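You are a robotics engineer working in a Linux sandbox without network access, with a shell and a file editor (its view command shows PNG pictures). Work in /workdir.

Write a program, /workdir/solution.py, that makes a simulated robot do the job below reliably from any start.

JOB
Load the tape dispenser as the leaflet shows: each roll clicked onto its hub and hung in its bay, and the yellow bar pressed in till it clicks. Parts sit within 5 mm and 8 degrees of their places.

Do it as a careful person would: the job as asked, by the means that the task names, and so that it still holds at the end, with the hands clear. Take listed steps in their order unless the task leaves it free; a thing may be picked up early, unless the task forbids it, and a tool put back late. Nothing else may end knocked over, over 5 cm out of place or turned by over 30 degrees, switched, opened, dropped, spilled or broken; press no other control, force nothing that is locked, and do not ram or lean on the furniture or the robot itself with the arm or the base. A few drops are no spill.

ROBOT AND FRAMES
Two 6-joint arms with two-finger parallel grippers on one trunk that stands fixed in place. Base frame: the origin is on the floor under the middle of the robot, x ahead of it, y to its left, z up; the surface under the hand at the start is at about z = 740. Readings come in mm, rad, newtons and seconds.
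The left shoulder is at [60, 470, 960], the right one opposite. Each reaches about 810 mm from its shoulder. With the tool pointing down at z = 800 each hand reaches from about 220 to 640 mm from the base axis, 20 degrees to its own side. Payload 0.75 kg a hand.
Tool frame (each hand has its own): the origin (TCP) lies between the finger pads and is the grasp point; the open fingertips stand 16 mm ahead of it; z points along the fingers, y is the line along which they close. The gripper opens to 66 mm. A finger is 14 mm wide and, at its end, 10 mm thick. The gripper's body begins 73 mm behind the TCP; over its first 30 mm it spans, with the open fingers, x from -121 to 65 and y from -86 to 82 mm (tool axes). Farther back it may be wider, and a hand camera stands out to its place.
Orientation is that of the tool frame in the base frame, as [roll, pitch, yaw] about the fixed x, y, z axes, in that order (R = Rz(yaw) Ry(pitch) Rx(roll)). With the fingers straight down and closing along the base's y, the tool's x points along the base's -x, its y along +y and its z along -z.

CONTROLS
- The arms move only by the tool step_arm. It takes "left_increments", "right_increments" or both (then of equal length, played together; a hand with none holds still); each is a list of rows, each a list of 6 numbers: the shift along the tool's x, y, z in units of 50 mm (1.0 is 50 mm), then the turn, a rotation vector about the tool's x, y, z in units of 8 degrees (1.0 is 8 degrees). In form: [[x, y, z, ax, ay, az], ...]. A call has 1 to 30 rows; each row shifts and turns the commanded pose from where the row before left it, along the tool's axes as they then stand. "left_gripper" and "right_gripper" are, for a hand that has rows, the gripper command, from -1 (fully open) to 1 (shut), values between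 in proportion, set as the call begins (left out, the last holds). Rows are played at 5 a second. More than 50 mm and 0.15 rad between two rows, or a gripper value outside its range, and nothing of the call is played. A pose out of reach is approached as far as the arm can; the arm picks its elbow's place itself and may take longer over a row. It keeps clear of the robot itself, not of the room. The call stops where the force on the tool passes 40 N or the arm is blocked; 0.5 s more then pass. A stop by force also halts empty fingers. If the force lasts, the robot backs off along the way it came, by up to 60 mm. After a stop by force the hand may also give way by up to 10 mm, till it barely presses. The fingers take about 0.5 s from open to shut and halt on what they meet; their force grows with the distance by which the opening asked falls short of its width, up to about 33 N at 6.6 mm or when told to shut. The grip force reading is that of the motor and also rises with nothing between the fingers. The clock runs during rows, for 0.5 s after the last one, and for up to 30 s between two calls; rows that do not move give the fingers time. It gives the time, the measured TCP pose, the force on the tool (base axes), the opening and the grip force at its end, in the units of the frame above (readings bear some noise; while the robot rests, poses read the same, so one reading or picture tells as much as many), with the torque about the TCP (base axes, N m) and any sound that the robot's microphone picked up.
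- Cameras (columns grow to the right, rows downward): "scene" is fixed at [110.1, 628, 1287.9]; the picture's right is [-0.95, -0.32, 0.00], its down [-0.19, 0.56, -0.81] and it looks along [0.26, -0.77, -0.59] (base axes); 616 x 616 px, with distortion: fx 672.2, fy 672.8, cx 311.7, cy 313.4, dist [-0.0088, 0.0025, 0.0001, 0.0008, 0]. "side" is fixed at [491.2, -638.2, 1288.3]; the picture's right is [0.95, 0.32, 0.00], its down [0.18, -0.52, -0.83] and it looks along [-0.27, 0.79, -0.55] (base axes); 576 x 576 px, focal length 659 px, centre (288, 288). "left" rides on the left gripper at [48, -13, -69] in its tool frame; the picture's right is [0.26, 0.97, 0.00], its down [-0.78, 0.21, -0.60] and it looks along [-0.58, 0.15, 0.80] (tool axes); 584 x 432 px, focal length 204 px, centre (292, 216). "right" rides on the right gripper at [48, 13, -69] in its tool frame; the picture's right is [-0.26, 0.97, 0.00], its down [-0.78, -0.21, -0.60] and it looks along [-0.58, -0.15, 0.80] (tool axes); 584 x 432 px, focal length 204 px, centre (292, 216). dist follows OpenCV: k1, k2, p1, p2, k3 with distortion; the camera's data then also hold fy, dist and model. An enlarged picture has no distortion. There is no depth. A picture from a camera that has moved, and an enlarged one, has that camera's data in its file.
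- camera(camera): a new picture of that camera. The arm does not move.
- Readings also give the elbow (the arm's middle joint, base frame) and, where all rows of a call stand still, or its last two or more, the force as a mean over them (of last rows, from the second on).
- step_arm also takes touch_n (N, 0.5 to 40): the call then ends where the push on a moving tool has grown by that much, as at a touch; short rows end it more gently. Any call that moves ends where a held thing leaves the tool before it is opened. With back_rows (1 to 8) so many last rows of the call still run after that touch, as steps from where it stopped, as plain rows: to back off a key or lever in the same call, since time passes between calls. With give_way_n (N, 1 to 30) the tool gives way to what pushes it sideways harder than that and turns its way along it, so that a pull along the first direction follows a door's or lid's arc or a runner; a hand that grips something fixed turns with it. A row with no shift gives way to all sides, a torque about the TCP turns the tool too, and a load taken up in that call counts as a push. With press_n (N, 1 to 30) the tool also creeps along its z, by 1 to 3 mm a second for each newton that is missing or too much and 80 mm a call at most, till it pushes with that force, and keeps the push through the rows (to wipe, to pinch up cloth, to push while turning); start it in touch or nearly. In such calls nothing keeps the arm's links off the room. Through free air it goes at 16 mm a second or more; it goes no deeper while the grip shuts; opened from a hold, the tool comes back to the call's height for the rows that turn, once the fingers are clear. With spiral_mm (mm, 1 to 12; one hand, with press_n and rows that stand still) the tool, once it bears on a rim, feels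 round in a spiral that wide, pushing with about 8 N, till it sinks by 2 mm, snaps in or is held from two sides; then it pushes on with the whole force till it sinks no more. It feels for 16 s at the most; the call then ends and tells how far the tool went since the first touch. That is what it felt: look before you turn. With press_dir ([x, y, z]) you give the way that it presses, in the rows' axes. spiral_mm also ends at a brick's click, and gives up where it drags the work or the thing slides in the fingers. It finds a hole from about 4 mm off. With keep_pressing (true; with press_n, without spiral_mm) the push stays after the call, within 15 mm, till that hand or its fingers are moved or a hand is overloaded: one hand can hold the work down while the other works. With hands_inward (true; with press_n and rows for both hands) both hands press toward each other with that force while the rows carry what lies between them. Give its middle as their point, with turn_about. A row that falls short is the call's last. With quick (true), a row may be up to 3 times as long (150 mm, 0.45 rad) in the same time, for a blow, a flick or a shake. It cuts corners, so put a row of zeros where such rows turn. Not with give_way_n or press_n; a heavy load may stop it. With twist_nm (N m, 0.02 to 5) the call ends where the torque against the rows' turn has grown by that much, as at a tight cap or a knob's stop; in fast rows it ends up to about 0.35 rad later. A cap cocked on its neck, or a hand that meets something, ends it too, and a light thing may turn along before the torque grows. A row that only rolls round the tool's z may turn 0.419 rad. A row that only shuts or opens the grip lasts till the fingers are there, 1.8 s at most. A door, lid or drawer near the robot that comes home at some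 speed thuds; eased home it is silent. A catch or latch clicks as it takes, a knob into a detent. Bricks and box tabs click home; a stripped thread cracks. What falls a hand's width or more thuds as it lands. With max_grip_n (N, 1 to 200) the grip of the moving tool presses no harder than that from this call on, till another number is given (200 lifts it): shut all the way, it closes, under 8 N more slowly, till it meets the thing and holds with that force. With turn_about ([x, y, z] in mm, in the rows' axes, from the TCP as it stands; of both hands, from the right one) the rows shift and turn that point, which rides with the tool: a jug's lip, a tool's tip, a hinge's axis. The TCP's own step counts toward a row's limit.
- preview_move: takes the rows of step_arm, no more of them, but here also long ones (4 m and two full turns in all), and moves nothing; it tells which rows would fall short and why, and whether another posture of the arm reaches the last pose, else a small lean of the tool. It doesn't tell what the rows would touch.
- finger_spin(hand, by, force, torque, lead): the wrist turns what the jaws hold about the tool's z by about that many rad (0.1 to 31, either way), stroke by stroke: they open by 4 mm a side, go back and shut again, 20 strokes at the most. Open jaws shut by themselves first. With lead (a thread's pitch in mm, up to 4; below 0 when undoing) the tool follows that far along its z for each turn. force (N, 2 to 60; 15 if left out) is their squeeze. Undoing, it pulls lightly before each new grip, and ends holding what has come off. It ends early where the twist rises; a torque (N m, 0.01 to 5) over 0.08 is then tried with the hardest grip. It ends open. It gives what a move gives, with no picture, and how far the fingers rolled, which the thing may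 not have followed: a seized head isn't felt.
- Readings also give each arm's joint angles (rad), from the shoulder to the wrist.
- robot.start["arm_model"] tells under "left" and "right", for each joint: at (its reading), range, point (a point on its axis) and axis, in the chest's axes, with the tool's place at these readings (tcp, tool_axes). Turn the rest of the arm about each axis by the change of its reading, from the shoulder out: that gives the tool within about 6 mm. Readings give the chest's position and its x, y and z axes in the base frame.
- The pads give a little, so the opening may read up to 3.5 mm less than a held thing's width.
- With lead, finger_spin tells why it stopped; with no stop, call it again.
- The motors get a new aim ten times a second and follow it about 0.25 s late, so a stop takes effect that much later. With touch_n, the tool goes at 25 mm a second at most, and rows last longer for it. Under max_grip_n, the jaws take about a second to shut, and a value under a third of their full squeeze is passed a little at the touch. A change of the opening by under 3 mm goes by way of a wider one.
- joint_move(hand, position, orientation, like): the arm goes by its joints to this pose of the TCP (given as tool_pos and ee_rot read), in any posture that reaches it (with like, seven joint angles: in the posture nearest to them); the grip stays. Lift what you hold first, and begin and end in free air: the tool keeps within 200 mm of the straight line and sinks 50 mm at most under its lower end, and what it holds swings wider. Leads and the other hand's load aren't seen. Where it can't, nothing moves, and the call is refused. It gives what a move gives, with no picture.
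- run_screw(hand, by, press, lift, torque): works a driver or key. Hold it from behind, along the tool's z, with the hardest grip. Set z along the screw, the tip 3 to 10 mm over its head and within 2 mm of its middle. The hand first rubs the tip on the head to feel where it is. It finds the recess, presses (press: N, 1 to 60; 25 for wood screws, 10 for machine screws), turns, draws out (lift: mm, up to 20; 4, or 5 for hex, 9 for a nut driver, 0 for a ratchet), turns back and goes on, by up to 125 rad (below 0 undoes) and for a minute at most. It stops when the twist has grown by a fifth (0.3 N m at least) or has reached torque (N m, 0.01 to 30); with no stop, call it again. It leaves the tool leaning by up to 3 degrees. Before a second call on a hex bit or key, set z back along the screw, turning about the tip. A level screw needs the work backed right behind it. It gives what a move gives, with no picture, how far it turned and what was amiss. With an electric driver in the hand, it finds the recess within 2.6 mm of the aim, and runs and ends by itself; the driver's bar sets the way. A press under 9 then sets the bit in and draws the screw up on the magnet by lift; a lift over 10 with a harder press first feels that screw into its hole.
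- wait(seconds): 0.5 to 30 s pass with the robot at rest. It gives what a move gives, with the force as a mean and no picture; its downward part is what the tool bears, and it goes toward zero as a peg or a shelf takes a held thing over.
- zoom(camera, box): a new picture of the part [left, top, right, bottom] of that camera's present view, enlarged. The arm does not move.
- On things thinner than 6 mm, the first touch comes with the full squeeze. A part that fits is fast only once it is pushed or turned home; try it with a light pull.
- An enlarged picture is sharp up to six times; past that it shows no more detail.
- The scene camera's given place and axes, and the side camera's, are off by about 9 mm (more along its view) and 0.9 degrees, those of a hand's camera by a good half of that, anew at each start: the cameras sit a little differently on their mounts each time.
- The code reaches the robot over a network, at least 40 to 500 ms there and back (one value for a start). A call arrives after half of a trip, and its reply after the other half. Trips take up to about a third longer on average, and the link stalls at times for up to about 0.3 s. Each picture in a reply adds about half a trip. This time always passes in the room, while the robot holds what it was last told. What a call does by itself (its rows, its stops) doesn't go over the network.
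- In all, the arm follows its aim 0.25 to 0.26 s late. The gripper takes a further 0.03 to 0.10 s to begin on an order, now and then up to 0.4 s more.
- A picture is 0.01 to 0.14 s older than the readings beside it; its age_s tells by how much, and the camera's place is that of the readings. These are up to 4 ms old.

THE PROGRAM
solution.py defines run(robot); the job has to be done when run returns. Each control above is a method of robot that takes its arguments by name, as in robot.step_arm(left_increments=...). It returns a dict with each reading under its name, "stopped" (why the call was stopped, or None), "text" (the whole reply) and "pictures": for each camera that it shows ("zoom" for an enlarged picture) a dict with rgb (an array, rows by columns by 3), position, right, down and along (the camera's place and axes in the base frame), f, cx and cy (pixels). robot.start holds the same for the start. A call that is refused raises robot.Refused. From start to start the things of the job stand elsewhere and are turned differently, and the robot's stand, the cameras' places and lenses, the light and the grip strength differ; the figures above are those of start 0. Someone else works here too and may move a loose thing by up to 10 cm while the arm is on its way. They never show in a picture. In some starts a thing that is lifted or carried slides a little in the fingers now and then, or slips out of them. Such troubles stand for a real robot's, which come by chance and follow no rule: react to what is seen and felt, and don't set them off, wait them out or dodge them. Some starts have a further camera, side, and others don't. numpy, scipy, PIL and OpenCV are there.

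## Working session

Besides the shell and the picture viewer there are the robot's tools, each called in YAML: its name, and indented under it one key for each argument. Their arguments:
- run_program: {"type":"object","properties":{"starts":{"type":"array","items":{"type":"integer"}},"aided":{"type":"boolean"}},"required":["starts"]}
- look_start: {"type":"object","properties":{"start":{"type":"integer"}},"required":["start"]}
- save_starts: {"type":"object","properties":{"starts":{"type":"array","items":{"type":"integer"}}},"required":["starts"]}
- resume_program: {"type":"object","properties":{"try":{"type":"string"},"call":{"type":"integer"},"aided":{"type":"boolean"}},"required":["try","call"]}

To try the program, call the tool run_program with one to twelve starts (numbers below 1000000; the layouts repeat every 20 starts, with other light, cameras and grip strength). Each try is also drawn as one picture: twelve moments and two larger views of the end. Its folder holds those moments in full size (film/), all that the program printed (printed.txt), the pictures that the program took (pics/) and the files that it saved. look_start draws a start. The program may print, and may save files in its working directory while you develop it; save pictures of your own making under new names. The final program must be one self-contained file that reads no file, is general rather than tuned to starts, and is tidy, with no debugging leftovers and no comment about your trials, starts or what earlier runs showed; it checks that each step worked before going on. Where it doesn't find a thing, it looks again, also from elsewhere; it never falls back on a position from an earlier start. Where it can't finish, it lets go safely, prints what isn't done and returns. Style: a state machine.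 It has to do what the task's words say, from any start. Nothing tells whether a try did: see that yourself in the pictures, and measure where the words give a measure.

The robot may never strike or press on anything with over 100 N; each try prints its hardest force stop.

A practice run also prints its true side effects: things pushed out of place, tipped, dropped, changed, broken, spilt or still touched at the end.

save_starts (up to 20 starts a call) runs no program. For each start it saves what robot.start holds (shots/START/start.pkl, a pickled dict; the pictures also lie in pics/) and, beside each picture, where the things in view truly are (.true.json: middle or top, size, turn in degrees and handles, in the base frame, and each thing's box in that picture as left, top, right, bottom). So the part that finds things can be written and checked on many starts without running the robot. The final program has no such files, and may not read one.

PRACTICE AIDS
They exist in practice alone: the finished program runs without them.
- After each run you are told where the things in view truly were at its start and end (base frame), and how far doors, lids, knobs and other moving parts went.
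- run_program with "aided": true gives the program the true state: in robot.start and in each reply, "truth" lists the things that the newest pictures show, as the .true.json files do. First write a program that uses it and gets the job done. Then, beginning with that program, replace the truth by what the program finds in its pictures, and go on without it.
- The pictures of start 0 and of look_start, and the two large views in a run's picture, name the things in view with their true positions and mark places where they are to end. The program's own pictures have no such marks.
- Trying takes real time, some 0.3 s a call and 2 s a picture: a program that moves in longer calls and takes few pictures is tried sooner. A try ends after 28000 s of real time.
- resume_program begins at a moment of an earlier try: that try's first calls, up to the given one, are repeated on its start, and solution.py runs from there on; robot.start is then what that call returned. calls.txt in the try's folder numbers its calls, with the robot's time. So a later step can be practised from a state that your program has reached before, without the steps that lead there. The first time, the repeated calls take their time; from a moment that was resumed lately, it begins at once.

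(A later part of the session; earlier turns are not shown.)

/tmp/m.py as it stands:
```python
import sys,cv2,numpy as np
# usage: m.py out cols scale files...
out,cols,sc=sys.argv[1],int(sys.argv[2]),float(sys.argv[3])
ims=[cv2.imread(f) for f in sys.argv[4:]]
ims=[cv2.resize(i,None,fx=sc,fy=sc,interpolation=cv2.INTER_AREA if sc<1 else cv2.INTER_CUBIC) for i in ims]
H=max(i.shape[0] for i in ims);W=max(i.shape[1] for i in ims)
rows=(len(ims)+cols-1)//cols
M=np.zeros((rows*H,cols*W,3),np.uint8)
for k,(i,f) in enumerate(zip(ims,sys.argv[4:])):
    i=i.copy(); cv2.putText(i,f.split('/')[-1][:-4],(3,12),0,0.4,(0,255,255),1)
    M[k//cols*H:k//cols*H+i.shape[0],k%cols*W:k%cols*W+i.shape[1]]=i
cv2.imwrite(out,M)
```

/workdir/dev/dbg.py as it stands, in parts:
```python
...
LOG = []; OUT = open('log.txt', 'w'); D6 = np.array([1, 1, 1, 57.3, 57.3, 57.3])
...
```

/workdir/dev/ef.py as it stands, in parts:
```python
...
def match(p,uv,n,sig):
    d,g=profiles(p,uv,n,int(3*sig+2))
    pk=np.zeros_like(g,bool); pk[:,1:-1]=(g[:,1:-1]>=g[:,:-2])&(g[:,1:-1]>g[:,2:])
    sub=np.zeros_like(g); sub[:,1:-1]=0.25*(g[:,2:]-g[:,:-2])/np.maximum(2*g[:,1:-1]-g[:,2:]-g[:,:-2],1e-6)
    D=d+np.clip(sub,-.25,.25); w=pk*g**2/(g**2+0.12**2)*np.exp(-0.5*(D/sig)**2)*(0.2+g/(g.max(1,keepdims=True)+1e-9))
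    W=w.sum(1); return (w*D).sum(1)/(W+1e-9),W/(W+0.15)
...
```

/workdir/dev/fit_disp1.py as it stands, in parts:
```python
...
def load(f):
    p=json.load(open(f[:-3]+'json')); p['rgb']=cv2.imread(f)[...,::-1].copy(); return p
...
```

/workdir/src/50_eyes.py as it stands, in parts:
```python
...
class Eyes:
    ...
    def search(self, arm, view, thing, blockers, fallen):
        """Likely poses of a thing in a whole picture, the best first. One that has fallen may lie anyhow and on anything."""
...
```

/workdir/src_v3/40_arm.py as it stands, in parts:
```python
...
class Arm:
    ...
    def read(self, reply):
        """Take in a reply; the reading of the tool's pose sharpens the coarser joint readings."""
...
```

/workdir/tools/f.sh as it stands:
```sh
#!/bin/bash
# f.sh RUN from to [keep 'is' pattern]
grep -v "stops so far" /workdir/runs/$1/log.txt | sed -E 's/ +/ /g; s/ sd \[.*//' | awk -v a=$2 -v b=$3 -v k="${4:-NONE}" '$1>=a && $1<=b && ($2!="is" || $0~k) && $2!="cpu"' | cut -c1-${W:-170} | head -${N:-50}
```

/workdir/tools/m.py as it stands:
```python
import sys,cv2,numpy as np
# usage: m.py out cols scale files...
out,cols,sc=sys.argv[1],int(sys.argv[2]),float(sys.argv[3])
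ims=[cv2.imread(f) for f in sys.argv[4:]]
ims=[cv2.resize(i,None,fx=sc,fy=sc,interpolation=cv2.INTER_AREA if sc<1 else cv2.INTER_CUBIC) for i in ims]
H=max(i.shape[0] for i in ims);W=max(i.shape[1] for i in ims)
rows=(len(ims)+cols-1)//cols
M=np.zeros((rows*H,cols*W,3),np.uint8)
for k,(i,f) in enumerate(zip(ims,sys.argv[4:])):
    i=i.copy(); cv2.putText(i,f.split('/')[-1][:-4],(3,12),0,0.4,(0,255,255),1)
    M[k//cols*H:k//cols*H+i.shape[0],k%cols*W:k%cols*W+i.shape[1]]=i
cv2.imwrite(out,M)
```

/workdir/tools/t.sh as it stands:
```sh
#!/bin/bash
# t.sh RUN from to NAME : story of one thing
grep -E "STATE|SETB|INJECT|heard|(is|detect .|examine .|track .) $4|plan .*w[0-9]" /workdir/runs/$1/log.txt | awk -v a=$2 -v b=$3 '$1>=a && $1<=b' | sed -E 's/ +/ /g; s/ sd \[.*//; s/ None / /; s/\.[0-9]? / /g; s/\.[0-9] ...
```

View /tmp/a.png

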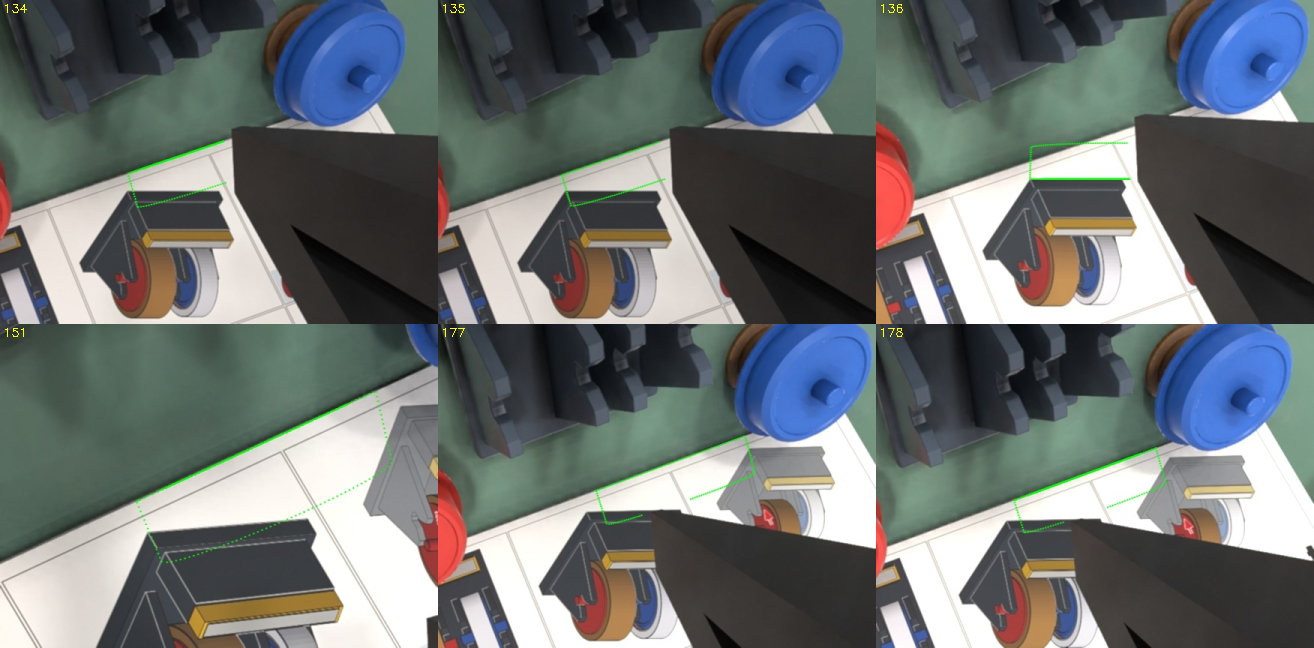

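```bash
cd /workdir; for r in runs/0{19,2,3}*; do [ -f $r/log.txt ] || continue; n=$(grep -c "STATE" $r/log.txt); s=$(awk '/INJECT/{inj=$1} /SETBACK.*(slipped|left the|leaves|stopped)/{ if(!(inj && $1-inj<4)) printf "[%s %s %s %s] ", $1,$3,$5,$6}' $r/log.txt); first=$(grep -m1 STATE $r/log.txt | awk '{print $3}'); [ "$first" = begin ] && echo "$(basename $r) $n $(tail -1 $r/printed.txt | cut -c1-28) $s"; done | cut -c1-260
```

```text
019_start10 21 The dispenser is loaded. 
019_start11 37 Not done: the white roll is  
019_start12 13 Not done: the bar is not pre 
019_start13 24 The dispenser is loaded. 
019_start14 24 The dispenser is loaded. 
019_start15 54 Not done: the bar is not pre [47 pick_bar bar slipped] 
019_start16 34 Not done: the white roll is  
019_start17 68 Not done: the bar is not pre [39 recover right arm] 
019_start18 21 The dispenser is loaded. 
019_start19 20 The dispenser is loaded. 
019_start8 30 The dispenser is loaded. [208 pick_roll kraft roll] [209 recover left arm] 
019_start9 20 The dispenser is loaded. 
022_start15 35 The dispenser is loaded. [136 pick white reel] 
022_start17 26 The dispenser is loaded. [245 set_roll right arm] 
022_start3 20 The dispenser is loaded. 
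025_start11 21 The dispenser is loaded. 
025_start12 20 The dispenser is loaded. 
025_start16 24 The dispenser is loaded. 
025_start20 29 The dispenser is loaded. [301 pick kraft reel] [302 recover left arm] 
025_start21 21 The dispenser is loaded. 
025_start22 24 The dispenser is loaded. 
025_start24 22 The dispenser is loaded. 
025_start6 101 Not done: the bar is not pre 
026_start26 25 The dispenser is loaded. 
026_start6 102 Not done: the bar is not pre 
029_start27 21 The dispenser is loaded. 
029_start28 24 The dispenser is loaded. 
029_start29 20 The dispenser is loaded. 
029_start30 25 The dispenser is loaded. 
029_start31 20 The dispenser is loaded. 
029_start32 20 The dispenser is loaded. 
029_start33 21 The dispenser is loaded. 
029_start34 59 The dispenser is loaded. [302 hand_over white reel] [472 pick kraft reel] [473 recover left arm] [504 pick kraft reel] [505 recover left arm] [562 pick kraft reel] [563 recover left arm] 
029_start35 21 The dispenser is loaded. 
029_start6 35 The dispenser is loaded. [287 pick kraft reel] [288 recover left arm] [319 pick kraft reel] [320 recover left arm] 
030_start40 39 The dispenser is loaded. 
030_start41 54 Not done: the bar is not pre 
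030_start43 30 The dispenser is loaded. 
030_start44 89 The dispenser is loaded. 
030_start45 105 Not done: the white roll is  [163 pick white roll] 
030_start48 32 Not done: the bar is not pre [39 set_bar bar slipped] 
```

```bash
cd /workdir; W=150 tools/f.sh 029_start34 452 473 'kraft reel' | cut -c1-150; echo; W=150 tools/f.sh 029_start34 492 505; echo; W=150 tools/f.sh 029_start6 272 288;
```

```text
452 step r [-0.6 -0.4 -5.2] miss [-0. -0.2 0.7 0.2 -0.1 -0.1] F [1.9 1. 3. ] 65.5
453 ! step_arm None ['heard: snap']
453 press [ 495. -144.4 833.7] F [-1.5 -0.5 7.4]
454 press [ 494.1 -144.9 833.6] F [-1.1 -0.3 -0.2]
455 step r [ 0. 0. 18.] miss [-0.4 -0.4 -0.3 -0. -0. 0. ] F [ 0.3 0.1 -3.5] 65.5
456 step r [ 0.4 0.4 18.3] miss [-0.2 -0.6 0.2 0. -0.1 0. ] F [ 0.8 -0.3 -3.3] 65.5
457 step r [ 0.2 0.6 17.8] miss [-0.7 -0.9 -1.4 -0. -0.1 0. ] F [-0.3 0.1 -3.1] 65.5
458 step r [ 0.7 0.9 19.4] miss [ 0.3 -0.2 -1.3 -0. -0.1 -0.1] F [ 0.7 0.3 -3.6] 65.5
459 track r wide hub True e0.76 c0.84 sh0.67 [-0.8 0. -0.2 -0.1 0.5 0.1]
459 track r kraft roll True e0.84 c0.51 sh0.86 [-0. -0.1 -1.4 0.1 -0.1 -0. ]
459 is kraft reel None [ 513.6 -131.5 799.1] [-0. 0.1 0. ] truth ([515.0, -129.0, 799.0], -87.0, 0)
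459 STATE pick
459 plan 0.77 0 [0.0, 2.9]
459 plan 0.77 3 [0.0, 2.77]
459 plan 0.88 0 [0.0, 1.49]
459 plan 0.87 3 [0.0, 1.27]
459 plan 0.87 rw12 3 [0.13, -2.52, 0.0, 0.0, 0.0]
460 grip r 30.0 -> 29.9
462 travel r 2 calls [0.62, 0.79, 0.86, 0.04, 1.42, 0.01] miss [ 0.7 -5.7 -6.4 1.2 -3.3 0.4] tool [ 516.9 -128.5 911.2]
463 track r kraft reel True e0.77 c0.59 sh1.00 [ 0.8 0.6 0.4 0.1 -0.2 0.1]
464 step r [ -0.4 -0.5 -16.4] miss [-0.5 -0.6 -0.6 0. -0. 0. ] F [1.5 1.7 2.6] 29.9
465 step r [ 0.1 0.1 -15.8] miss [ 0.5 0.3 0.2 0.1 -0.1 -0. ] F [1.3 0.8 1.9] 29.9
466 step r [ -0.9 -0.9 -16.6] miss [ 0.6 -0.2 1.2 -0.2 -0.1 0. ] F [0.3 1.1 2.4] 29.9
467 track r kraft reel True e0.77 c0.62 sh0.86 [-0. 0.1 0.5 -0. -0. 0. ]
468 step r [ -0.4 0.1 -13.5] miss [ 0.2 -0.4 -0.1 -0.1 0. 0. ] F [0.4 0. 2. ] 29.9
469 step r [ -0.5 0.5 -13.4] miss [ 0.3 -0.7 -0.3 -0.2 -0. 0. ] F [1.1 1.4 2.8] 29.9
470 grip r 0 -> 10.4
471 step r [ 0. 0. 17.5] miss [-0.3 -0.1 -4.3 -0.2 0.6 -0.1] F [ 0.6 1.8 -3.7] 10.4
472 step r [ 0.3 0.1 21.8] miss [ 0.5 0.3 1.3 0.3 -0.1 0.1] F [ 1.9 0.9 -3.5] 0.0
472 SETBACK pick the kraft reel slipped from the right hand
472 is kraft reel right [ 513.3 -131.8 833.8] [0. 0.3 0.1] truth ([516.0, -130.0, 799.0], -87.0, 0)
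472 STATE recover
473 ! step_arm stopped in row 1 (right hand): the held thing left the tool; the commanded pose is now the measured one ['stopped in row 1 (right hand)
473 SETBACK recover the left arm was stopped: stopped in row 1 (right hand): the held thing left the tool; the commanded pose is now the measured one
473 STATE recover

493 travel r 2 calls [0.62, 0.79, 0.86, 0.04, 1.43, -0.01] miss [-1.8 4.2 -0.6 -1.3 3.7 1.4] tool [ 516.5 -131.6 903.3]
494 track r kraft reel True e0.76 c0.58 sh0.98 [-0. -0.2 0.7 -0. 0.1 0. ]
495 step r [ 0. 0.4 -13.8] miss [ 0.8 0.8 1.9 0. -0.1 0.3] F [1.5 1.3 3.1] 30.1
496 step r [ -0.8 -0.3 -15.7] miss [-0.3 -0.4 1.5 -0.1 0. -0.1] F [1.9 0.8 2.8] 30.1
497 step r [ 0.3 0.8 -15.3] miss [-0.3 -0.7 -0.2 -0.1 0.1 0. ] F [1.5 0.1 2. ] 30.1
498 track r kraft reel True e0.77 c0.63 sh0.84 [ 0. 0.3 0.5 -0. 0. 0. ]
499 step r [ 0.2 0.5 -12.8] miss [-1.5 -0.5 -0.2 0.2 -0. 0. ] F [2. 1.8 2.5] 30.1
500 step r [ 1.6 1. -12.5] miss [ 0.4 0.6 -0.7 0.1 -0.1 0.1] F [-8.5 -6. 0.3] 30.1
501 grip r 0 -> 10.6
502 step r [ 0. 0. 17.5] miss [-0.8 -0.7 -3. -0.2 0.4 0. ] F [ 0.1 0.1 -5.3] 10.6
503 step r [ 0.8 0.7 20.5] miss [ 0. 0. -1.6 -0.2 0.4 0. ] F [ 0.6 -0.4 -4.8] 10.6
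504 step r [-0. -0. 19.1] miss [ 0.1 0.1 3.3 0.1 -0.1 -0.1] F [-0.1 -1.5 -4.2] 0.0
504 SETBACK pick the kraft reel slipped from the right hand
504 STATE recover
505 ! step_arm stopped in row 1 (right hand): the held thing left the tool; the commanded pose is now the measured one ['stopped in row 1 (right hand)
505 SETBACK recover the left arm was stopped: stopped in row 1 (right hand): the held thing left the tool; the commanded pose is now the measured one
505 STATE recover

272 step r [ 0.3 0.1 17.9] miss [ 0.6 0.3 -0.8 0. 0. -0. ] F [ 0.5 -0.9 -3. ] 65.7
273 step r [-0.6 -0.3 18.2] miss [ 0.3 0.2 0.8 0. 0. -0. ] F [-0.3 -0.3 -3.3] 65.7
274 track r wide hub True e0.72 c0.83 sh0.70 [-0.1 0.1 0.2 -0.1 0.3 0. ]
274 track r kraft roll True e0.83 c0.53 sh0.89 [-0.1 0.1 -0. 0. 0. 0. ]
274 STATE pick
274 plan 0.53 0 [0.0, 3.58]
274 plan 0.54 3 [0.0, 3.46]
274 plan 0.91 0 [0.0, 0.99]
274 plan 0.90 3 [0.0, 0.82]
274 plan 0.63 rw12 3 [0.16, 3.73, 0.0, 0.0, 0.0]
275 grip r 30.0 -> 29.8
277 travel r 2 calls [0.52, 0.78, 0.88, 0.02, 1.32, -0.08] miss [ 0.5 -0.7 -6.6 -1.5 6.3 2.1] tool [ 565.1 -178.2 908.3]
278 track r kraft reel True e0.73 c0.61 sh1.00 [ 0.8 0.2 0.3 0.3 -0.2 -0. ]
279 step r [ 0. -0.1 -15.4] miss [ 0.1 1.3 1.7 0.3 -0.2 -0.1] F [0.7 1.4 2.3] 29.8
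280 step r [ -0.1 -1.4 -17.1] miss [ 0.4 -0.6 -1.4 -0.4 -0.1 0.1] F [2.4 1.6 2.2] 29.8
281 step r [ -0.3 0.5 -14. ] miss [-0.7 0.5 -1.6 0.1 0.1 -0. ] F [1.7 2.4 1.9] 29.8
282 track r kraft reel True e0.74 c0.63 sh0.87 [-0.2 0. 0.1 0. 0. 0.1]
283 step r [ 0.2 -0.3 -12.2] miss [ 0.2 0.3 1.7 0.2 -0.2 -0.1] F [0.7 0.3 2.4] 29.8
284 step r [ 0. -0.6 -14. ] miss [-0.4 0.3 -0.1 0.1 -0.2 0.3] F [1.8 0.4 2.2] 29.8
285 grip r 0 -> 10.5
286 step r [ 0. 0. 17.5] miss [-1.9 -1. -2.9 -0.2 0.4 0. ] F [ 0.2 0.2 -4.8] 10.5
287 step r [ 1.9 1. 20.4] miss [-0.3 -0.2 1.1 -0. 0.1 0.1] F [ 1.1 0.1 -3.9] 0.0
287 SETBACK pick the kraft reel slipped from the right hand
287 STATE recover
288 ! step_arm stopped in row 1 (right hand): the held thing left the tool; the commanded pose is now the measured one ['stopped in row 1 (right hand)
288 SETBACK recover the left arm was stopped: stopped in row 1 (right hand): the held thing left the tool; the commanded pose is now the measured one
288 STATE recover
```

```bash
cd /workdir; cat > dev/an40.py <<'E'
import pickle,glob,re,sys
import numpy as np
class U(pickle.Unpickler):
    def find_class(s,m,n):
        try: return super().find_class(m,n)
        except Exception: return object
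for r in sorted(glob.glob('runs/02[2-9]*')+glob.glob('runs/03*')):
    try: L=open(r+'/log.txt').read().split('\n'); LOG=U(open(r+'/log.pkl','rb')).load()
    except Exception as e: continue
    calls={c[1]:c for c in LOG if c[0]=='call'}
    plan=None;out=[]
    for i,l in enumerate(L):
        if 'plan' in l and re.search(r'[lr]w12 ',l): plan=l
        m=re.match(r'(\d+)\s+grip ([lr]) 0 -> ([\d.]+)',l)
        if m and 7<float(m[3])<14 and plan:
            n=int(m[1]); side={'l':'left','r':'right'}[m[2]]
            prev=[x for x in L[i-3:i] if 'step' in x]
            slip=[x for x in L[i:i+14] if 'SETBACK' in x]
            ops=[round(calls[k][4].get(side+'_opening',0),1) for k in range(n,n+7) if k in calls and side+'_opening' in calls[k][4]]
            print(r[5:],n,plan.split('plan')[1].strip()[:44],'F',calls[n][4][side+'_gripper_force'],ops,'SLIP' if slip else '', re.search(r'miss (\[.*?\])',prev[-1])[1][:16] if prev else '')
            plan=None
E
python dev/an40.py | cut -c1-190
```

```text
022_start15 134 0.50 lw12 0 [0.0, -0.33, 0.0, 0.0, 0.0] F 33.0 [10.6, 10.6, 0.0, 12.9, 12.9, 12.9, 12.9] SLIP [-0.9  0.9 -0.  
022_start15 170 0.50 lw12 0 [0.0, -0.31, 0.0, 0.0, 0.0] F 33.3 [10.8, 10.8, 10.8, 10.8, 10.8, 10.8]  [0.8 0.8 0.5 0.2
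022_start15 402 0.76 rw12 3 [0.74, 3.91, 0.0, 0.0, 0.0] F 32.8 [10.1, 10.4, 10.4, 10.4, 10.4, 10.3]  [-0.5  0.4 -0.1 
022_start17 139 0.49 lw12 0 [-0.0, -0.45, 0.0, 0.0, 0.0] F 31.4 [10.4, 10.4, 10.4, 10.4, 10.4, 10.4]  [-0.3  0.1 -1.  
022_start17 330 0.99 rw12 3 [0.4, -2.35, 0.0, 0.0, 0.0] F 30.9 [10.5, 10.5, 10.5, 10.5, 10.5, 10.5]  [-0.5  0.2  0.6 
022_start3 126 0.99 lw12 0 [-0.0, -0.58, 0.0, 0.0, 0.0] F 25.0 [10.4, 10.4, 10.4, 10.4, 10.4, 10.4]  [-0.6  0.1 -0.8 
022_start3 254 1.09 rw12 0 [-0.05, 0.76, 0.0, 0.0, 0.0] F 25.1 [10.6, 10.6, 10.6, 10.6, 10.6, 10.6]  [-0.5 -0.1  1.1 
025_start11 124 0.49 lw12 0 [0.0, -0.58, 0.0, 0.0, 0.0] F 33.3 [10.6, 10.6, 10.6, 10.6, 10.6, 10.6]  [ 0.3 -0.9  0.1 
025_start11 275 1.07 rw12 0 [-0.08, 0.77, 0.0, 0.0, 0.0] F 33.3 [10.5, 10.5, 10.5, 10.5, 10.5, 10.5]  [-0.3  1.   0.1 
025_start12 125 1.01 lw12 0 [-0.0, -0.58, 0.0, 0.0, 0.0] F 23.8 [10.5, 10.5, 10.5, 10.5, 10.5, 10.5]  [ 0.7  0.4 -0.1 
025_start12 255 1.08 rw12 3 [0.09, 3.9, 0.0, 0.0, 0.0] F 24.0 [10.7, 10.6, 10.6, 10.6, 10.6, 10.6]  [-0.7  0.  -1.8 
025_start16 168 0.55 lw12 0 [-0.0, -0.59, 0.0, 0.0, 0.0] F 32.9 [10.6, 10.6, 10.6, 10.6, 10.6, 10.6]  [ 0.6 -1.   0.6 
025_start16 311 1.05 rw12 3 [0.07, 3.92, 0.0, 0.0, 0.0] F 32.6 [10.8, 10.8, 10.8, 10.8, 10.8, 10.8]  [ 0.1 -0.3 -0.5 
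025_start20 124 0.93 lw12 0 [0.0, -0.68, 0.0, 0.0, 0.0] F 32.7 [10.5, 10.5, 10.5, 10.5, 10.5, 10.5]  [ 0.3  0.  -0.8 
025_start20 298 0.92 rw12 3 [0.0, 3.84, 0.0, 0.0, 0.0] F 33.3 [10.2, 10.2, 10.2, 0.1, 0.1, 0.1, 12.8] SLIP [-0.3  0.  -0.2 
025_start21 126 0.50 lw12 0 [0.0, -0.32, 0.0, 0.0, 0.0] F 33.3 [10.6, 10.6, 10.6, 10.6, 10.6, 10.6]  [-0.2  0.  -0.1 
025_start21 283 0.80 rw12 3 [0.7, -2.38, 0.0, 0.0, 0.0] F 33.2 [10.2, 10.6, 10.6, 10.6, 10.6, 10.6]  [ 0.5  0.2  1.2 
025_start22 158 0.51 lw12 0 [0.0, -0.57, 0.0, 0.0, 0.0] F 28.6 [10.5, 10.5, 10.5, 10.5, 10.5, 10.5]  [ 0.5 -0.1  0.1 
025_start22 287 1.04 rw12 0 [-0.05, 0.77, 0.0, 0.0, 0.0] F 29.1 [10.8, 10.8, 10.8, 10.8, 10.8, 10.8]  [ 0.3 -0.1  1.4 
025_start24 153 0.49 lw12 0 [0.0, -0.47, 0.0, 0.0, 0.0] F 27.9 [10.5, 10.5, 10.5, 10.5, 10.5, 10.4]  [-1.   0.1 -0.9 
025_start24 306 0.98 rw12 0 [-0.42, 0.76, 0.0, 0.0, 0.0] F 27.3 [10.9, 10.9, 10.9, 10.9, 10.9, 10.9]  [-1.4  0.2 -0.7 
026_start26 149 0.93 lw12 3 [0.35, -3.77, 0.0, 0.0, 0.0] F 32.0 [10.6, 10.6, 10.6, 10.6, 10.6, 10.6]  [-0.6  0.2 -0.9 
026_start26 279 0.63 rw12 0 [-0.15, 0.53, 0.0, 0.0, 0.0] F 32.0 [10.6, 10.6, 10.6, 10.6, 10.6, 10.6]  [-1.  -0.4 -1.  
029_start27 127 0.49 lw12 0 [0.0, -0.44, 0.0, 0.0, 0.0] F 33.2 [10.7, 10.7, 10.7, 10.7, 10.7, 10.7]  [-0.   0.1 -0.5 
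029_start27 277 0.99 rw12 3 [0.39, -2.33, 0.0, 0.0, 0.0] F 33.1 [10.5, 10.5, 10.5, 10.5, 10.5, 10.5]  [ 0.2  0.5  0.  
029_start28 127 0.85 lw12 0 [-0.01, -0.59, 0.0, 0.0, 0.0] F 33.0 [10.6, 10.6, 10.6, 10.6, 10.6, 10.6]  [-0.3  0.4  0.9 
029_start28 279 0.94 rw12 0 [-0.09, 0.62, 0.0, 0.0, 0.0] F 33.2 [10.5, 10.5, 10.5, 10.5, 10.5, 10.5]  [ 0.2  0.2  0.9 
029_start29 125 0.77 lw12 0 [-0.0, -0.68, 0.0, 0.0, 0.0] F 22.1 [10.9, 10.9, 10.9, 10.9, 10.9, 10.9]  [ 0.5  1.1 -0.5 
029_start29 259 0.97 rw12 0 [0.0, 0.7, 0.0, 0.0, 0.0] F 22.2 [11.0, 11.0, 11.0, 11.0, 11.0, 11.0]  [ 0.1 -1.5  0.5 
029_start30 158 0.49 lw12 0 [0.0, -0.42, 0.0, 0.0, 0.0] F 19.4 [10.7, 10.7, 10.7, 10.7, 10.7, 11.1]  [0.3 0.7 0.3 0.1
029_start30 310 0.99 rw12 0 [-0.41, 0.73, 0.0, 0.0, 0.0] F 20.2 [11.2, 11.2, 11.2, 11.2, 11.2, 11.2]  [-0.7 -0.   0.1 
029_start31 125 0.49 lw12 3 [0.0, -3.73, 0.0, 0.0, 0.0] F 32.9 [10.7, 10.7, 10.7, 10.7, 10.7, 10.7]  [ 0.6 -0.5 -0.2 
029_start31 262 1.07 rw12 3 [0.08, 3.91, 0.0, 0.0, 0.0] F 32.8 [10.4, 10.4, 10.4, 10.4, 10.4, 10.4]  [-0.6 -0.3 -0.8 
029_start32 127 1.01 lw12 0 [-0.0, -0.59, 0.0, 0.0, 0.0] F 32.9 [10.6, 10.6, 10.6, 10.6, 10.6, 10.6]  [0.7 0.  0.2 0. 
029_start32 255 1.08 rw12 0 [-0.08, 0.76, 0.0, 0.0, 0.0] F 33.5 [10.4, 10.4, 10.4, 10.4, 10.4, 10.4]  [ 0.1  0.1  0.7 
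029_start33 124 0.48 lw12 0 [0.0, -0.56, 0.0, 0.0, 0.0] F 28.0 [10.6, 10.6, 10.6, 10.6, 10.6, 10.6]  [-0.2 -0.1 -0.2 
029_start33 274 0.97 rw12 3 [0.23, 3.83, 0.0, 0.0, 0.0] F 28.1 [10.6, 10.6, 10.6, 10.6, 10.6, 10.6]  [-0.1  0.1 -0.2 
029_start34 296 0.88 lw12 3 [0.01, 2.53, 0.0, 0.0, 0.0] F 32.7 [10.5, 10.5, 10.5, 10.5, 10.5, 0.0]  [-1.2 -0.9  0.5 
029_start34 334 0.87 lw12 0 [-0.0, -1.76, 0.0, 0.0, 0.0] F 32.5 [10.6, 10.6, 10.6, 10.6, 10.6, 10.6]  [ 0.5 -0.1  0.6 
029_start34 470 0.87 rw12 3 [0.13, -2.52, 0.0, 0.0, 0.0] F 33.7 [10.4, 10.4, 0.0, 0.0, 0.0, 13.2, 13.2] SLIP [ 0.3 -0.7 -0.3 
029_start34 501 0.87 rw12 0 [-0.12, 0.64, 0.0, 0.0, 0.0] F 33.0 [10.6, 10.6, 10.6, 0.0, 0.0, 0.0, 13.1] SLIP [ 0.4  0.6 -0.7 
029_start34 555 0.77 rw12 0 [0.02, 2.25, 0.0, 0.0, 0.0] F 33.0 [10.5, 10.5, 10.5, 10.5, 10.5, 10.5, 10.5] SLIP [-0.  -0.7  0.1 
029_start34 603 0.86 rw12 3 [0.13, -0.73, 0.0, 0.0, 0.0] F 32.8 [10.7, 10.7, 10.7, 10.7, 10.7, 10.7, 10.7]  [ 0.9  0.5 -0.8 
029_start35 125 0.50 lw12 0 [0.0, -0.33, 0.0, 0.0, 0.0] F 33.4 [10.6, 10.6, 10.6, 10.6, 10.6, 10.6]  [ 0.6 -0.1  1.1 
029_start35 283 0.78 rw12 0 [-0.74, 0.76, 0.0, 0.0, 0.0] F 33.2 [10.5, 10.6, 10.6, 10.6, 10.6, 10.6]  [ 0.5 -0.4 -2.1 
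029_start6 158 0.90 lw12 0 [-0.34, -0.63, 0.0, 0.0, 0.0] F 28.6 [10.7, 10.7, 10.7, 10.7, 10.7, 10.7]  [-0.5  1.  -1.2 
029_start6 285 0.63 rw12 3 [0.16, 3.73, 0.0, 0.0, 0.0] F 28.2 [10.5, 10.5, 0.0, 0.0, 0.0, 12.8, 12.8] SLIP [-0.4  0.3 -0.1 
029_start6 316 0.64 rw12 0 [-0.15, 0.5, 0.0, 0.0, 0.0] F 28.1 [10.8, 10.8, 10.8, 0.0, 0.0, 0.0, 13.1] SLIP [-0.3 -0.4  0.3 
029_start6 427 0.64 rw12 3 [0.15, -2.16, 0.0, 0.0, 0.0] F 28.0 [10.3, 10.3, 10.3, 10.3, 10.3, 10.3]  [-0.  -0.3 -0.2 
030_start40 234 0.82 lw12 0 [-0.0, -0.67, 0.0, 0.0, 0.0] F 22.9 [10.8, 10.8, 10.8, 10.8, 10.8, 10.8]  [-0.4 -0.1  0.7 
030_start40 303 1.01 rw12 3 [0.19, 0.49, 0.0, 0.0, 0.0] F 23.6 [10.5, 10.5, 10.5, 10.5, 10.5, 10.5]  [-0.3  0.7 -0.4 
030_start40 434 1.07 rw12 0 [-0.0, 0.7, 0.0, 0.0, 0.0] F 22.0 [10.7, 10.7, 10.7, 10.7, 10.7, 18.5, 0.2] SLIP [-1.4  0.4 -0.7 
030_start41 201 0.50 lw12 0 [-0.0, -0.32, 0.0, 0.0, 0.0] F 26.8 [10.8, 10.8, 10.8, 10.8, 10.8, 18.5, 0.0] SLIP [ 0.1  0.2  0.1 
030_start41 249 0.41 lw12 3 [-0.26, 0.67, 0.0, 0.0, 0.0] F 27.5 [10.5, 10.5, 10.5, 10.5, 10.5, 10.5, 10.5]  [ 0.4 -0.2  0.5 
030_start43 245 1.00 lw12 0 [-0.0, -0.57, 0.0, 0.0, 0.0] F 33.0 [10.8, 10.8, 10.8, 10.8, 10.8, 10.8]  [ 0.6 -0.8  0.3 
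030_start43 369 1.09 rw12 3 [0.05, -2.38, 0.0, 0.0, 0.0] F 33.1 [10.3, 10.3, 10.3, 10.3, 10.3, 10.3]  [-0.1  0.7  1.2 
030_start44 672 0.49 lw12 0 [0.0, -0.45, 0.0, 0.0, 0.0] F 30.4 [10.5, 10.5, 10.5, 10.5, 10.5, 18.5, 0.0] SLIP [ 0.  -0.4 -0.6 
030_start44 710 0.49 lw12 0 [-0.0, 0.6, 0.0, 0.0, 0.0] F 30.2 [10.5, 10.5, 10.5, 10.5, 10.5, 10.5]  [-0.1  0.3 -0.1 
030_start44 865 0.98 rw12 3 [0.42, -2.36, 0.0, 0.0, 0.0] F 29.5 [10.5, 10.5, 10.5, 10.5, 18.6, 0.1, 13.1] SLIP [-0.4  0.6  0.6 
030_start44 897 0.92 rw12 3 [0.52, -2.17, 0.0, 0.0, 0.0] F 29.9 [10.6, 10.6, 10.6, 10.6, 10.6, 10.6]  [-0.3  0.8  1.3 
030_start45 625 0.46 lw12 3 [0.1, -3.62, 0.0, 0.0, 0.0] F 29.7 [10.6, 10.6, 10.6, 10.6, 10.6, 10.6]  [ 0.4 -0.1  1.5 
```

```bash
cd /workdir; python - <<'E'
import json,glob
f=sorted(glob.glob('shots/0/pics/*scene*.true.json'))[0]
for t in json.load(open(f))['things']: print({k:v for k,v in t.items() if k!='box'})
E
N=30 tools/t.sh 030_start48 0 120 'narrow hub'; ls runs/030_start48/pics | grep left.png | tail -5 | tr '\n' ' '
```

```text
{'name': 'tape dispenser', 'centre': [373.0, 8.0, 785.0], 'size': [132.0, 160.0, 90.0], 'yaw': -85.0, 'tilt': 0, 'foot_top_z': [740.0, 830.0]}
{'name': 'narrow hub', 'centre': [465.0, 150.0, 793.0], 'size': [85.0, 85.0, 56.0], 'yaw': -90.0, 'tilt': 0, 'foot_top_z': [765.0, 821.0]}
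{'name': 'wide hub', 'centre': [465.0, -130.0, 799.0], 'size': [85.0, 85.0, 68.0], 'yaw': -90.0, 'tilt': 0, 'foot_top_z': [765.0, 833.0]}
{'name': 'double-sided tape roll', 'centre': [328.0, 180.0, 752.0], 'size': [98.0, 98.0, 24.0], 'yaw': -80.0, 'tilt': 0, 'foot_top_z': [740.0, 764.0]}
{'name': 'kraft tape roll', 'centre': [331.0, -156.0, 758.0], 'size': [102.0, 102.0, 36.0], 'yaw': -79.0, 'tilt': 0, 'foot_top_z': [740.0, 776.0]}
{'name': 'tape rest bar', 'centre': [500.0, 13.0, 753.0], 'size': [116.0, 18.0, 26.0], 'yaw': -89.0, 'tilt': 0, 'foot_top_z': [740.0, 766.0]}
{'name': 'kraft snack box right lid corner flap', 'centre': [386.0, -322.0, 743.0], 'handles': [[397.0, -321.0, 744.0]], 'moves': 'turns', 'axis': [0.0, -0.98, -0.21], 'pivot': [369.0, -321.0, 744.0], 'now': -0.0, 'shut_open': [90.0, 0.0]}
{'name': 'kraft snack box lid lip', 'centre': [295.0, -322.0, 744.0], 'moves': 'turns', 'axis': [1.0, 0.0, 0.0], 'pivot': [295.0, -336.0, 740.0], 'now': 12.0, 'shut_open': [90.0, 0.0]}
{'name': 'leaflet', 'centre': [621.0, 10.0, 873.0], 'size': [420.0, 193.0, 265.0], 'yaw': -90.0, 'tilt': 0, 'foot_top_z': [740.0, 1005.0]}
{'name': 'kraft snack box right lid tongue', 'centre': [387.0, -358.0, 744.0], 'moves': 'turns', 'axis': [0.0, 1.0, 0.0], 'pivot': [393.0, -358.0, 745.0], 'now': -0.0, 'shut_open': [36.0, 0.0]}
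{'name': 'strawberry drink', 'centre': [312.0, 279.0, 782.0], 'size': [38.0, 38.0, 84.0], 'yaw': -20.0, 'tilt': 0, 'foot_top_z': [740.0, 824.0]}
{'name': 'mango drink', 'centre': [382.0, 279.0, 782.0], 'size': [38.0, 38.0, 84.0], 'yaw': -20.0, 'tilt': 0, 'foot_top_z': [740.0, 824.0]}
{'name': 'kraft snack box right lid skirt', 'centre': [385.0, -395.0, 743.0], 'moves': 'turns', 'axis': [0.0, -1.0, 0.0], 'pivot': [371.0, -394.0, 740.0], 'now': 12.0, 'shut_open': [90.0, 0.0]}
{'name': 'kraft snack box left lid corner flap', 'centre': [204.0, -322.0, 743.0], 'handles': [[193.0, -326.0, 743.0]], 'moves': 'turns', 'axis': [0.0, 0.98, 0.21], 'pivot': [221.0, -322.0, 744.0], 'now': -0.0, 'shut_open': [90.0, 0.0]}
{'name': 'kraft snack box lid', 'centre': [295.0, -395.0, 740.0], 'moves': 'turns', 'axis': [1.0, 0.0, 0.0], 'pivot': [295.0, -454.0, 740.0], 'now': -0.0, 'shut_open': [90.0, 0.0]}
{'name': 'kraft snack box left lid tongue', 'centre': [203.0, -358.0, 744.0], 'moves': 'turns', 'axis': [0.0, -1.0, 0.0], 'pivot': [197.0, -358.0, 745.0], 'now': -0.0, 'shut_open': [36.0, 0.0]}
0:begin 0:survey 7 detect r narrow hub True [498 155 793 ] [-0 0 0 ]
11 is narrow hub [499 156 793 ] [-0 0 0 ] truth ([515, 150, 793], -90, 0)
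11:survey 18 track l narrow hub True e0.71 c0.96 sh1.00 [-0 0 1 0 0 -0 ]
22 is narrow hub [509 157 793 ] [-0 0 0 ] truth ([515, 150, 793], -90, 0)
22:pick 22 plan 0.64 lw18 0 [0.17, 0.36, 2.06, 0, -0, 0]
37 is narrow hub [510 157 793 ] [-0 0 0 ] truth ([515, 150, 793], -90, 0)
38:set_bar 39 SETBACK set_bar the bar slipped from the left hand
39:recover 41:survey 48 track r narrow hub True e0.73 c0.91 sh1.00 [-1 -1 1 -0 0 -0 ]
54:examine 61 is narrow hub [511 157 793 ] [-0 0 0 ] truth ([515, 150, 793], -90, 0)
61:pick 61 plan 0.34 lw16 3 [0.67, 4, 0, -0, -0]
80 ! INJECT drop bar [477 125 766]
82 SETBACK pick the bar slipped from the left hand
82 is narrow hub [511 157 793 ] [-0 0 0 ] truth ([468, 140, 782], -31, 95)
82:recover 87 is narrow hub [511 157 793 ] [-0 0 0 ] truth ([449, 158, 767], 18, 153)
87:survey 94 track r narrow hub False e0.27 c0.20 sh1.00 [-23 -9 -23 -9 -17 -0 ]
96 detect r narrow hub False 
102:survey 109 track l narrow hub False e0.17 c0.23 sh1.00 [-28 -0 -1 16 -38 0 ]
111 detect l narrow hub False 
115:survey 
270_left.png 294_left.png 317_left.png 339_left.png 346_left.png 
```

```bash
cd /workdir; W=140 tools/f.sh 030_start48 54 82 'bar'; python tools/m.py /tmp/a.png 3 0.75 runs/030_start48/ov/{060,071,075}.jpg runs/030_start48/pics/{094,109}_zoom.png runs/030_start48/pics/108_left.png || ls runs/030_start48/ov
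```

```text
54 fit e0.77 c0.44 sh1.00
54 fit e0.74 c0.41 sh1.00
54 fit e0.42 c0.26 sh1.00
54 fit e0.64 c0.51 sh1.00
54 detect r bar True [483.1 128.6 744.6] [-90. 3.1 161.8]
54 is bar None [483.1 128.6 744.6] [-90. 3.1 161.8] truth ([485.0, 121.0, 749.0], -20.0, 90)
54 STATE examine
56 travel r 2 calls [0.24, -0.23, 1.76, 0.0, 1.62, 0.24] miss [-0.8 -4. -2.3 -2.2 -2.1 3.4] tool [ 350.2 -406.5 1084.8]
58 travel l 2 calls [-0.68, 0.65, 0.98, 0.0, 1.45, -0.61] miss [-4. 4.9 -6.1 1.2 1.9 5.5] tool [479.8 132.9 944.5]
60 fit e0.84 c0.37 sh0.87
60 fit e0.60 c0.28 sh0.84
60 fit e0.70 c0.41 sh0.77
60 fit e0.49 c0.30 sh0.83
60 examine l bar True [484.4 126.2 747.6] [-90. 3.7 163.3]
61 track l dispenser True e0.79 c0.80 sh0.25 [ 1.4 0.5 0.5 -0.3 -0.5 -0.3]
61 is bar None [483.8 126.4 747.6] [-90.1 4. 163.4] truth ([485.0, 121.0, 749.0], -20.0, 90)
61 STATE pick
61 plan 0.99 0 [-0.0, -1.73]
61 plan 0.99 3 [-0.0, 3.63]
61 plan 0.99 0 [0.0, 2.07]
61 plan 0.99 3 [-0.0, -3.38]
61 plan 0.34 lw16 3 [0.67, 4.0, 0.0, -0.0, -0.0]
62 grip l 34.0 -> 34.1
65 travel l 3 calls [-0.86, 0.5, 1.89, -1.77, -0.37, 1.42] miss [ 1.4 -3. -1.1 -13.8 -1. 18.5] tool [450.1 131.7 829.9]
66 track l bar True e0.84 c0.50 sh0.66 [ 1.9 2.6 -10. -4.5 -0. -1.7]
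67 step l [ 1.2 2.5 -16.3] miss [ 0.8 0.3 1.2 -0.2 -0.2 0.3] F [-2. 2.6 3.2] 34.1
68 step l [ 0.4 2.2 -17.4] miss [ 0.1 0.4 0.3 -0.4 0. 0.4] F [-3.2 5.4 1.8] 34.1
69 step l [ 1.1 2.1 -16.6] miss [-3.5 -7.3 2.5 -0.5 0. -0.8] F [-6.4 4.6 6.3] 33.8
70 fit e0.55 c0.48 sh1.00
70 track l bar True e0.72 c0.43 sh1.00 [ 1.9 -3.5 1.1 4. -0.2 -1.8]
71 step l [ 1.8 3.3 -11.5] miss [-0.2 -1.2 -0.4 0.2 -0.2 -0.4] F [-1.1 -0.8 2.8] 33.7
72 step l [ 2. 4.5 -11. ] miss [-0.8 0.6 -2.4 0.3 0.3 -0.2] F [-3.4 2.3 2.9] 33.7
73 step l [ 0.8 -0.6 2.4] miss [ 0.3 1. -1.7 0.1 0.1 0.3] F [ 0.9 -2.8 -3.2] 33.7
74 step l [-0.3 -1. 1.7] miss [-0.2 1.2 -2. 0.4 0.2 -0. ] F [ 1.9 -2. -4.5] 33.7
75 step l [ 0.2 -1.2 2. ] miss [-0.4 -0.1 -1.3 -0. 0.1 -0.2] F [ 3.5 -4.3 -4.5] 33.7
76 grip l 0 -> 14.9
77 step l [-3.3 -5.8 0.7] miss [ 0.7 3.7 -0.8 -0.1 0.4 0.4] F [-2.7 2.2 0.1] 14.9
78 step l [-4.1 -9.5 1.5] miss [-0.2 0.5 0.2 -0.2 0.1 0.3] F [-3.4 5.3 2.3] 14.9
79 step l [-3.1 -6.2 0.5] miss [ 0.4 0.4 -0.5 -0.1 0.1 0.2] F [-3.3 4.6 3. ] 14.9
80 ! INJECT drop bar [477.9 125.7 766.3]
82 step l [ 0. 0. 17.5] miss [-0.9 0.1 0.6 -0.2 0.2 0.1] F [ 1.7 -2.6 -4.9] 0.0
82 SETBACK pick the bar slipped from the left hand
82 is bar left [473. 113. 766.6] [-89.8 0.5 163.2] truth ([475.0, 104.0, 749.0], -20.0, 90)
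82 STATE recover
006.jpg
007.jpg
008.jpg
009.jpg
010.jpg
011.jpg
017.jpg
018.jpg
019.jpg
020.jpg
021.jpg
022.jpg
026.jpg
030.jpg
038.jpg
047.jpg
048.jpg
049.jpg
050.jpg
051.jpg
052.jpg
053.jpg
054.jpg
060.jpg
061.jpg
066.jpg
070.jpg
093.jpg
094.jpg
095.jpg
096.jpg
097.jpg
098.jpg
099.jpg
100.jpg
101.jpg
102.jpg
108.jpg
109.jpg
110.jpg
111.jpg
112.jpg
113.jpg
114.jpg
115.jpg
121.jpg
122.jpg
123.jpg
124.jpg
125.jpg
126.jpg
132.jpg
133.jpg
134.jpg
135.jpg
136.jpg
142.jpg
143.jpg
144.jpg
145.jpg
146.jpg
147.jpg
148.jpg
154.jpg
155.jpg
156.jpg
157.jpg
158.jpg
159.jpg
160.jpg
166.jpg
167.jpg
168.jpg
169.jpg
170.jpg
171.jpg
172.jpg
173.jpg
179.jpg
180.jpg
181.jpg
182.jpg
183.jpg
189.jpg
190.jpg
191.jpg
192.jpg
193.jpg
194.jpg
198.jpg
199.jpg
200.jpg
201.jpg
202.jpg
203.jpg
204.jpg
205.jpg
211.jpg
212.jpg
213.jpg
214.jpg
215.jpg
216.jpg
222.jpg
223.jpg
224.jpg
225.jpg
226.jpg
227.jpg
228.jpg
234.jpg
235.jpg
236.jpg
237.jpg
238.jpg
244.jpg
245.jpg
246.jpg
247.jpg
248.jpg
249.jpg
250.jpg
256.jpg
257.jpg
258.jpg
259.jpg
265.jpg
266.jpg
267.jpg
268.jpg
269.jpg
270.jpg
271.jpg
272.jpg
278.jpg
279.jpg
280.jpg
281.jpg
282.jpg
288.jpg
289.jpg
290.jpg
291.jpg
292.jpg
293.jpg
299.jpg
300.jpg
301.jpg
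305.jpg
306.jpg
307.jpg
308.jpg[ WARN:0@0.023] global loadsave.cpp:275 findDecoder imread_('runs/030_start48/ov/071.jpg'): can't open/read file: check file path/integrity
[ WARN:0@0.023] global loadsave.cpp:275 findDecoder imread_('runs/030_start48/ov/075.jpg'): can't open/read file: check file path/integrity
[ WARN:0@0.023] global loadsave.cpp:275 findDecoder imread_('runs/030_start48/pics/094_zoom.png'): can't open/read file: check file path/integrity
[ WARN:0@0.023] global loadsave.cpp:275 findDecoder imread_('runs/030_start48/pics/109_zoom.png'): can't open/read file: check file path/integrity
[ WARN:0@0.023] global loadsave.cpp:275 findDecoder imread_('runs/030_start48/pics/108_left.png'): can't open/read file: check file path/integrity
Traceback (most recent call last):
  File "/workdir/tools/m.py", line 5, in <module>
    ims=[cv2.resize(i,None,fx=sc,fy=sc,interpolation=cv2.INTER_AREA if sc<1 else cv2.INTER_CUBIC) for i in ims]
         ~~~~~~~~~~^^^^^^^^^^^^^^^^^^^^^^^^^^^^^^^^^^^^^^^^^^^^^^^^^^^^^^^^^^^^^^^^^^^^^^^^^^^^^^
cv2.error: OpenCV(4.12.0) /io/opencv/modules/imgproc/src/resize.cpp:4208: error: (-215:Assertion failed) !ssize.empty() in function 'resize'
```

```bash
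cd /workdir; python tools/m.py /tmp/a.png 3 0.75 runs/030_start48/ov/{060,066,070,094,109,122}.jpg; python - <<'E'
import pickle
class U(pickle.Unpickler):
    def find_class(s,m,n):
        try: return super().find_class(m,n)
        except Exception: return object
LOG=U(open('/workdir/runs/030_start48/log.pkl','rb')).load()
import re
for c in LOG:
    if c[0]=='call' and 60<=c[1]<=88:
        t=[x for x in c[4].get('truth',[]) if 'narrow' in x['name']]
        if t: print(c[1],c[2],t[0]['centre'],t[0]['tilt'])
E
```

```text
(no output)
```

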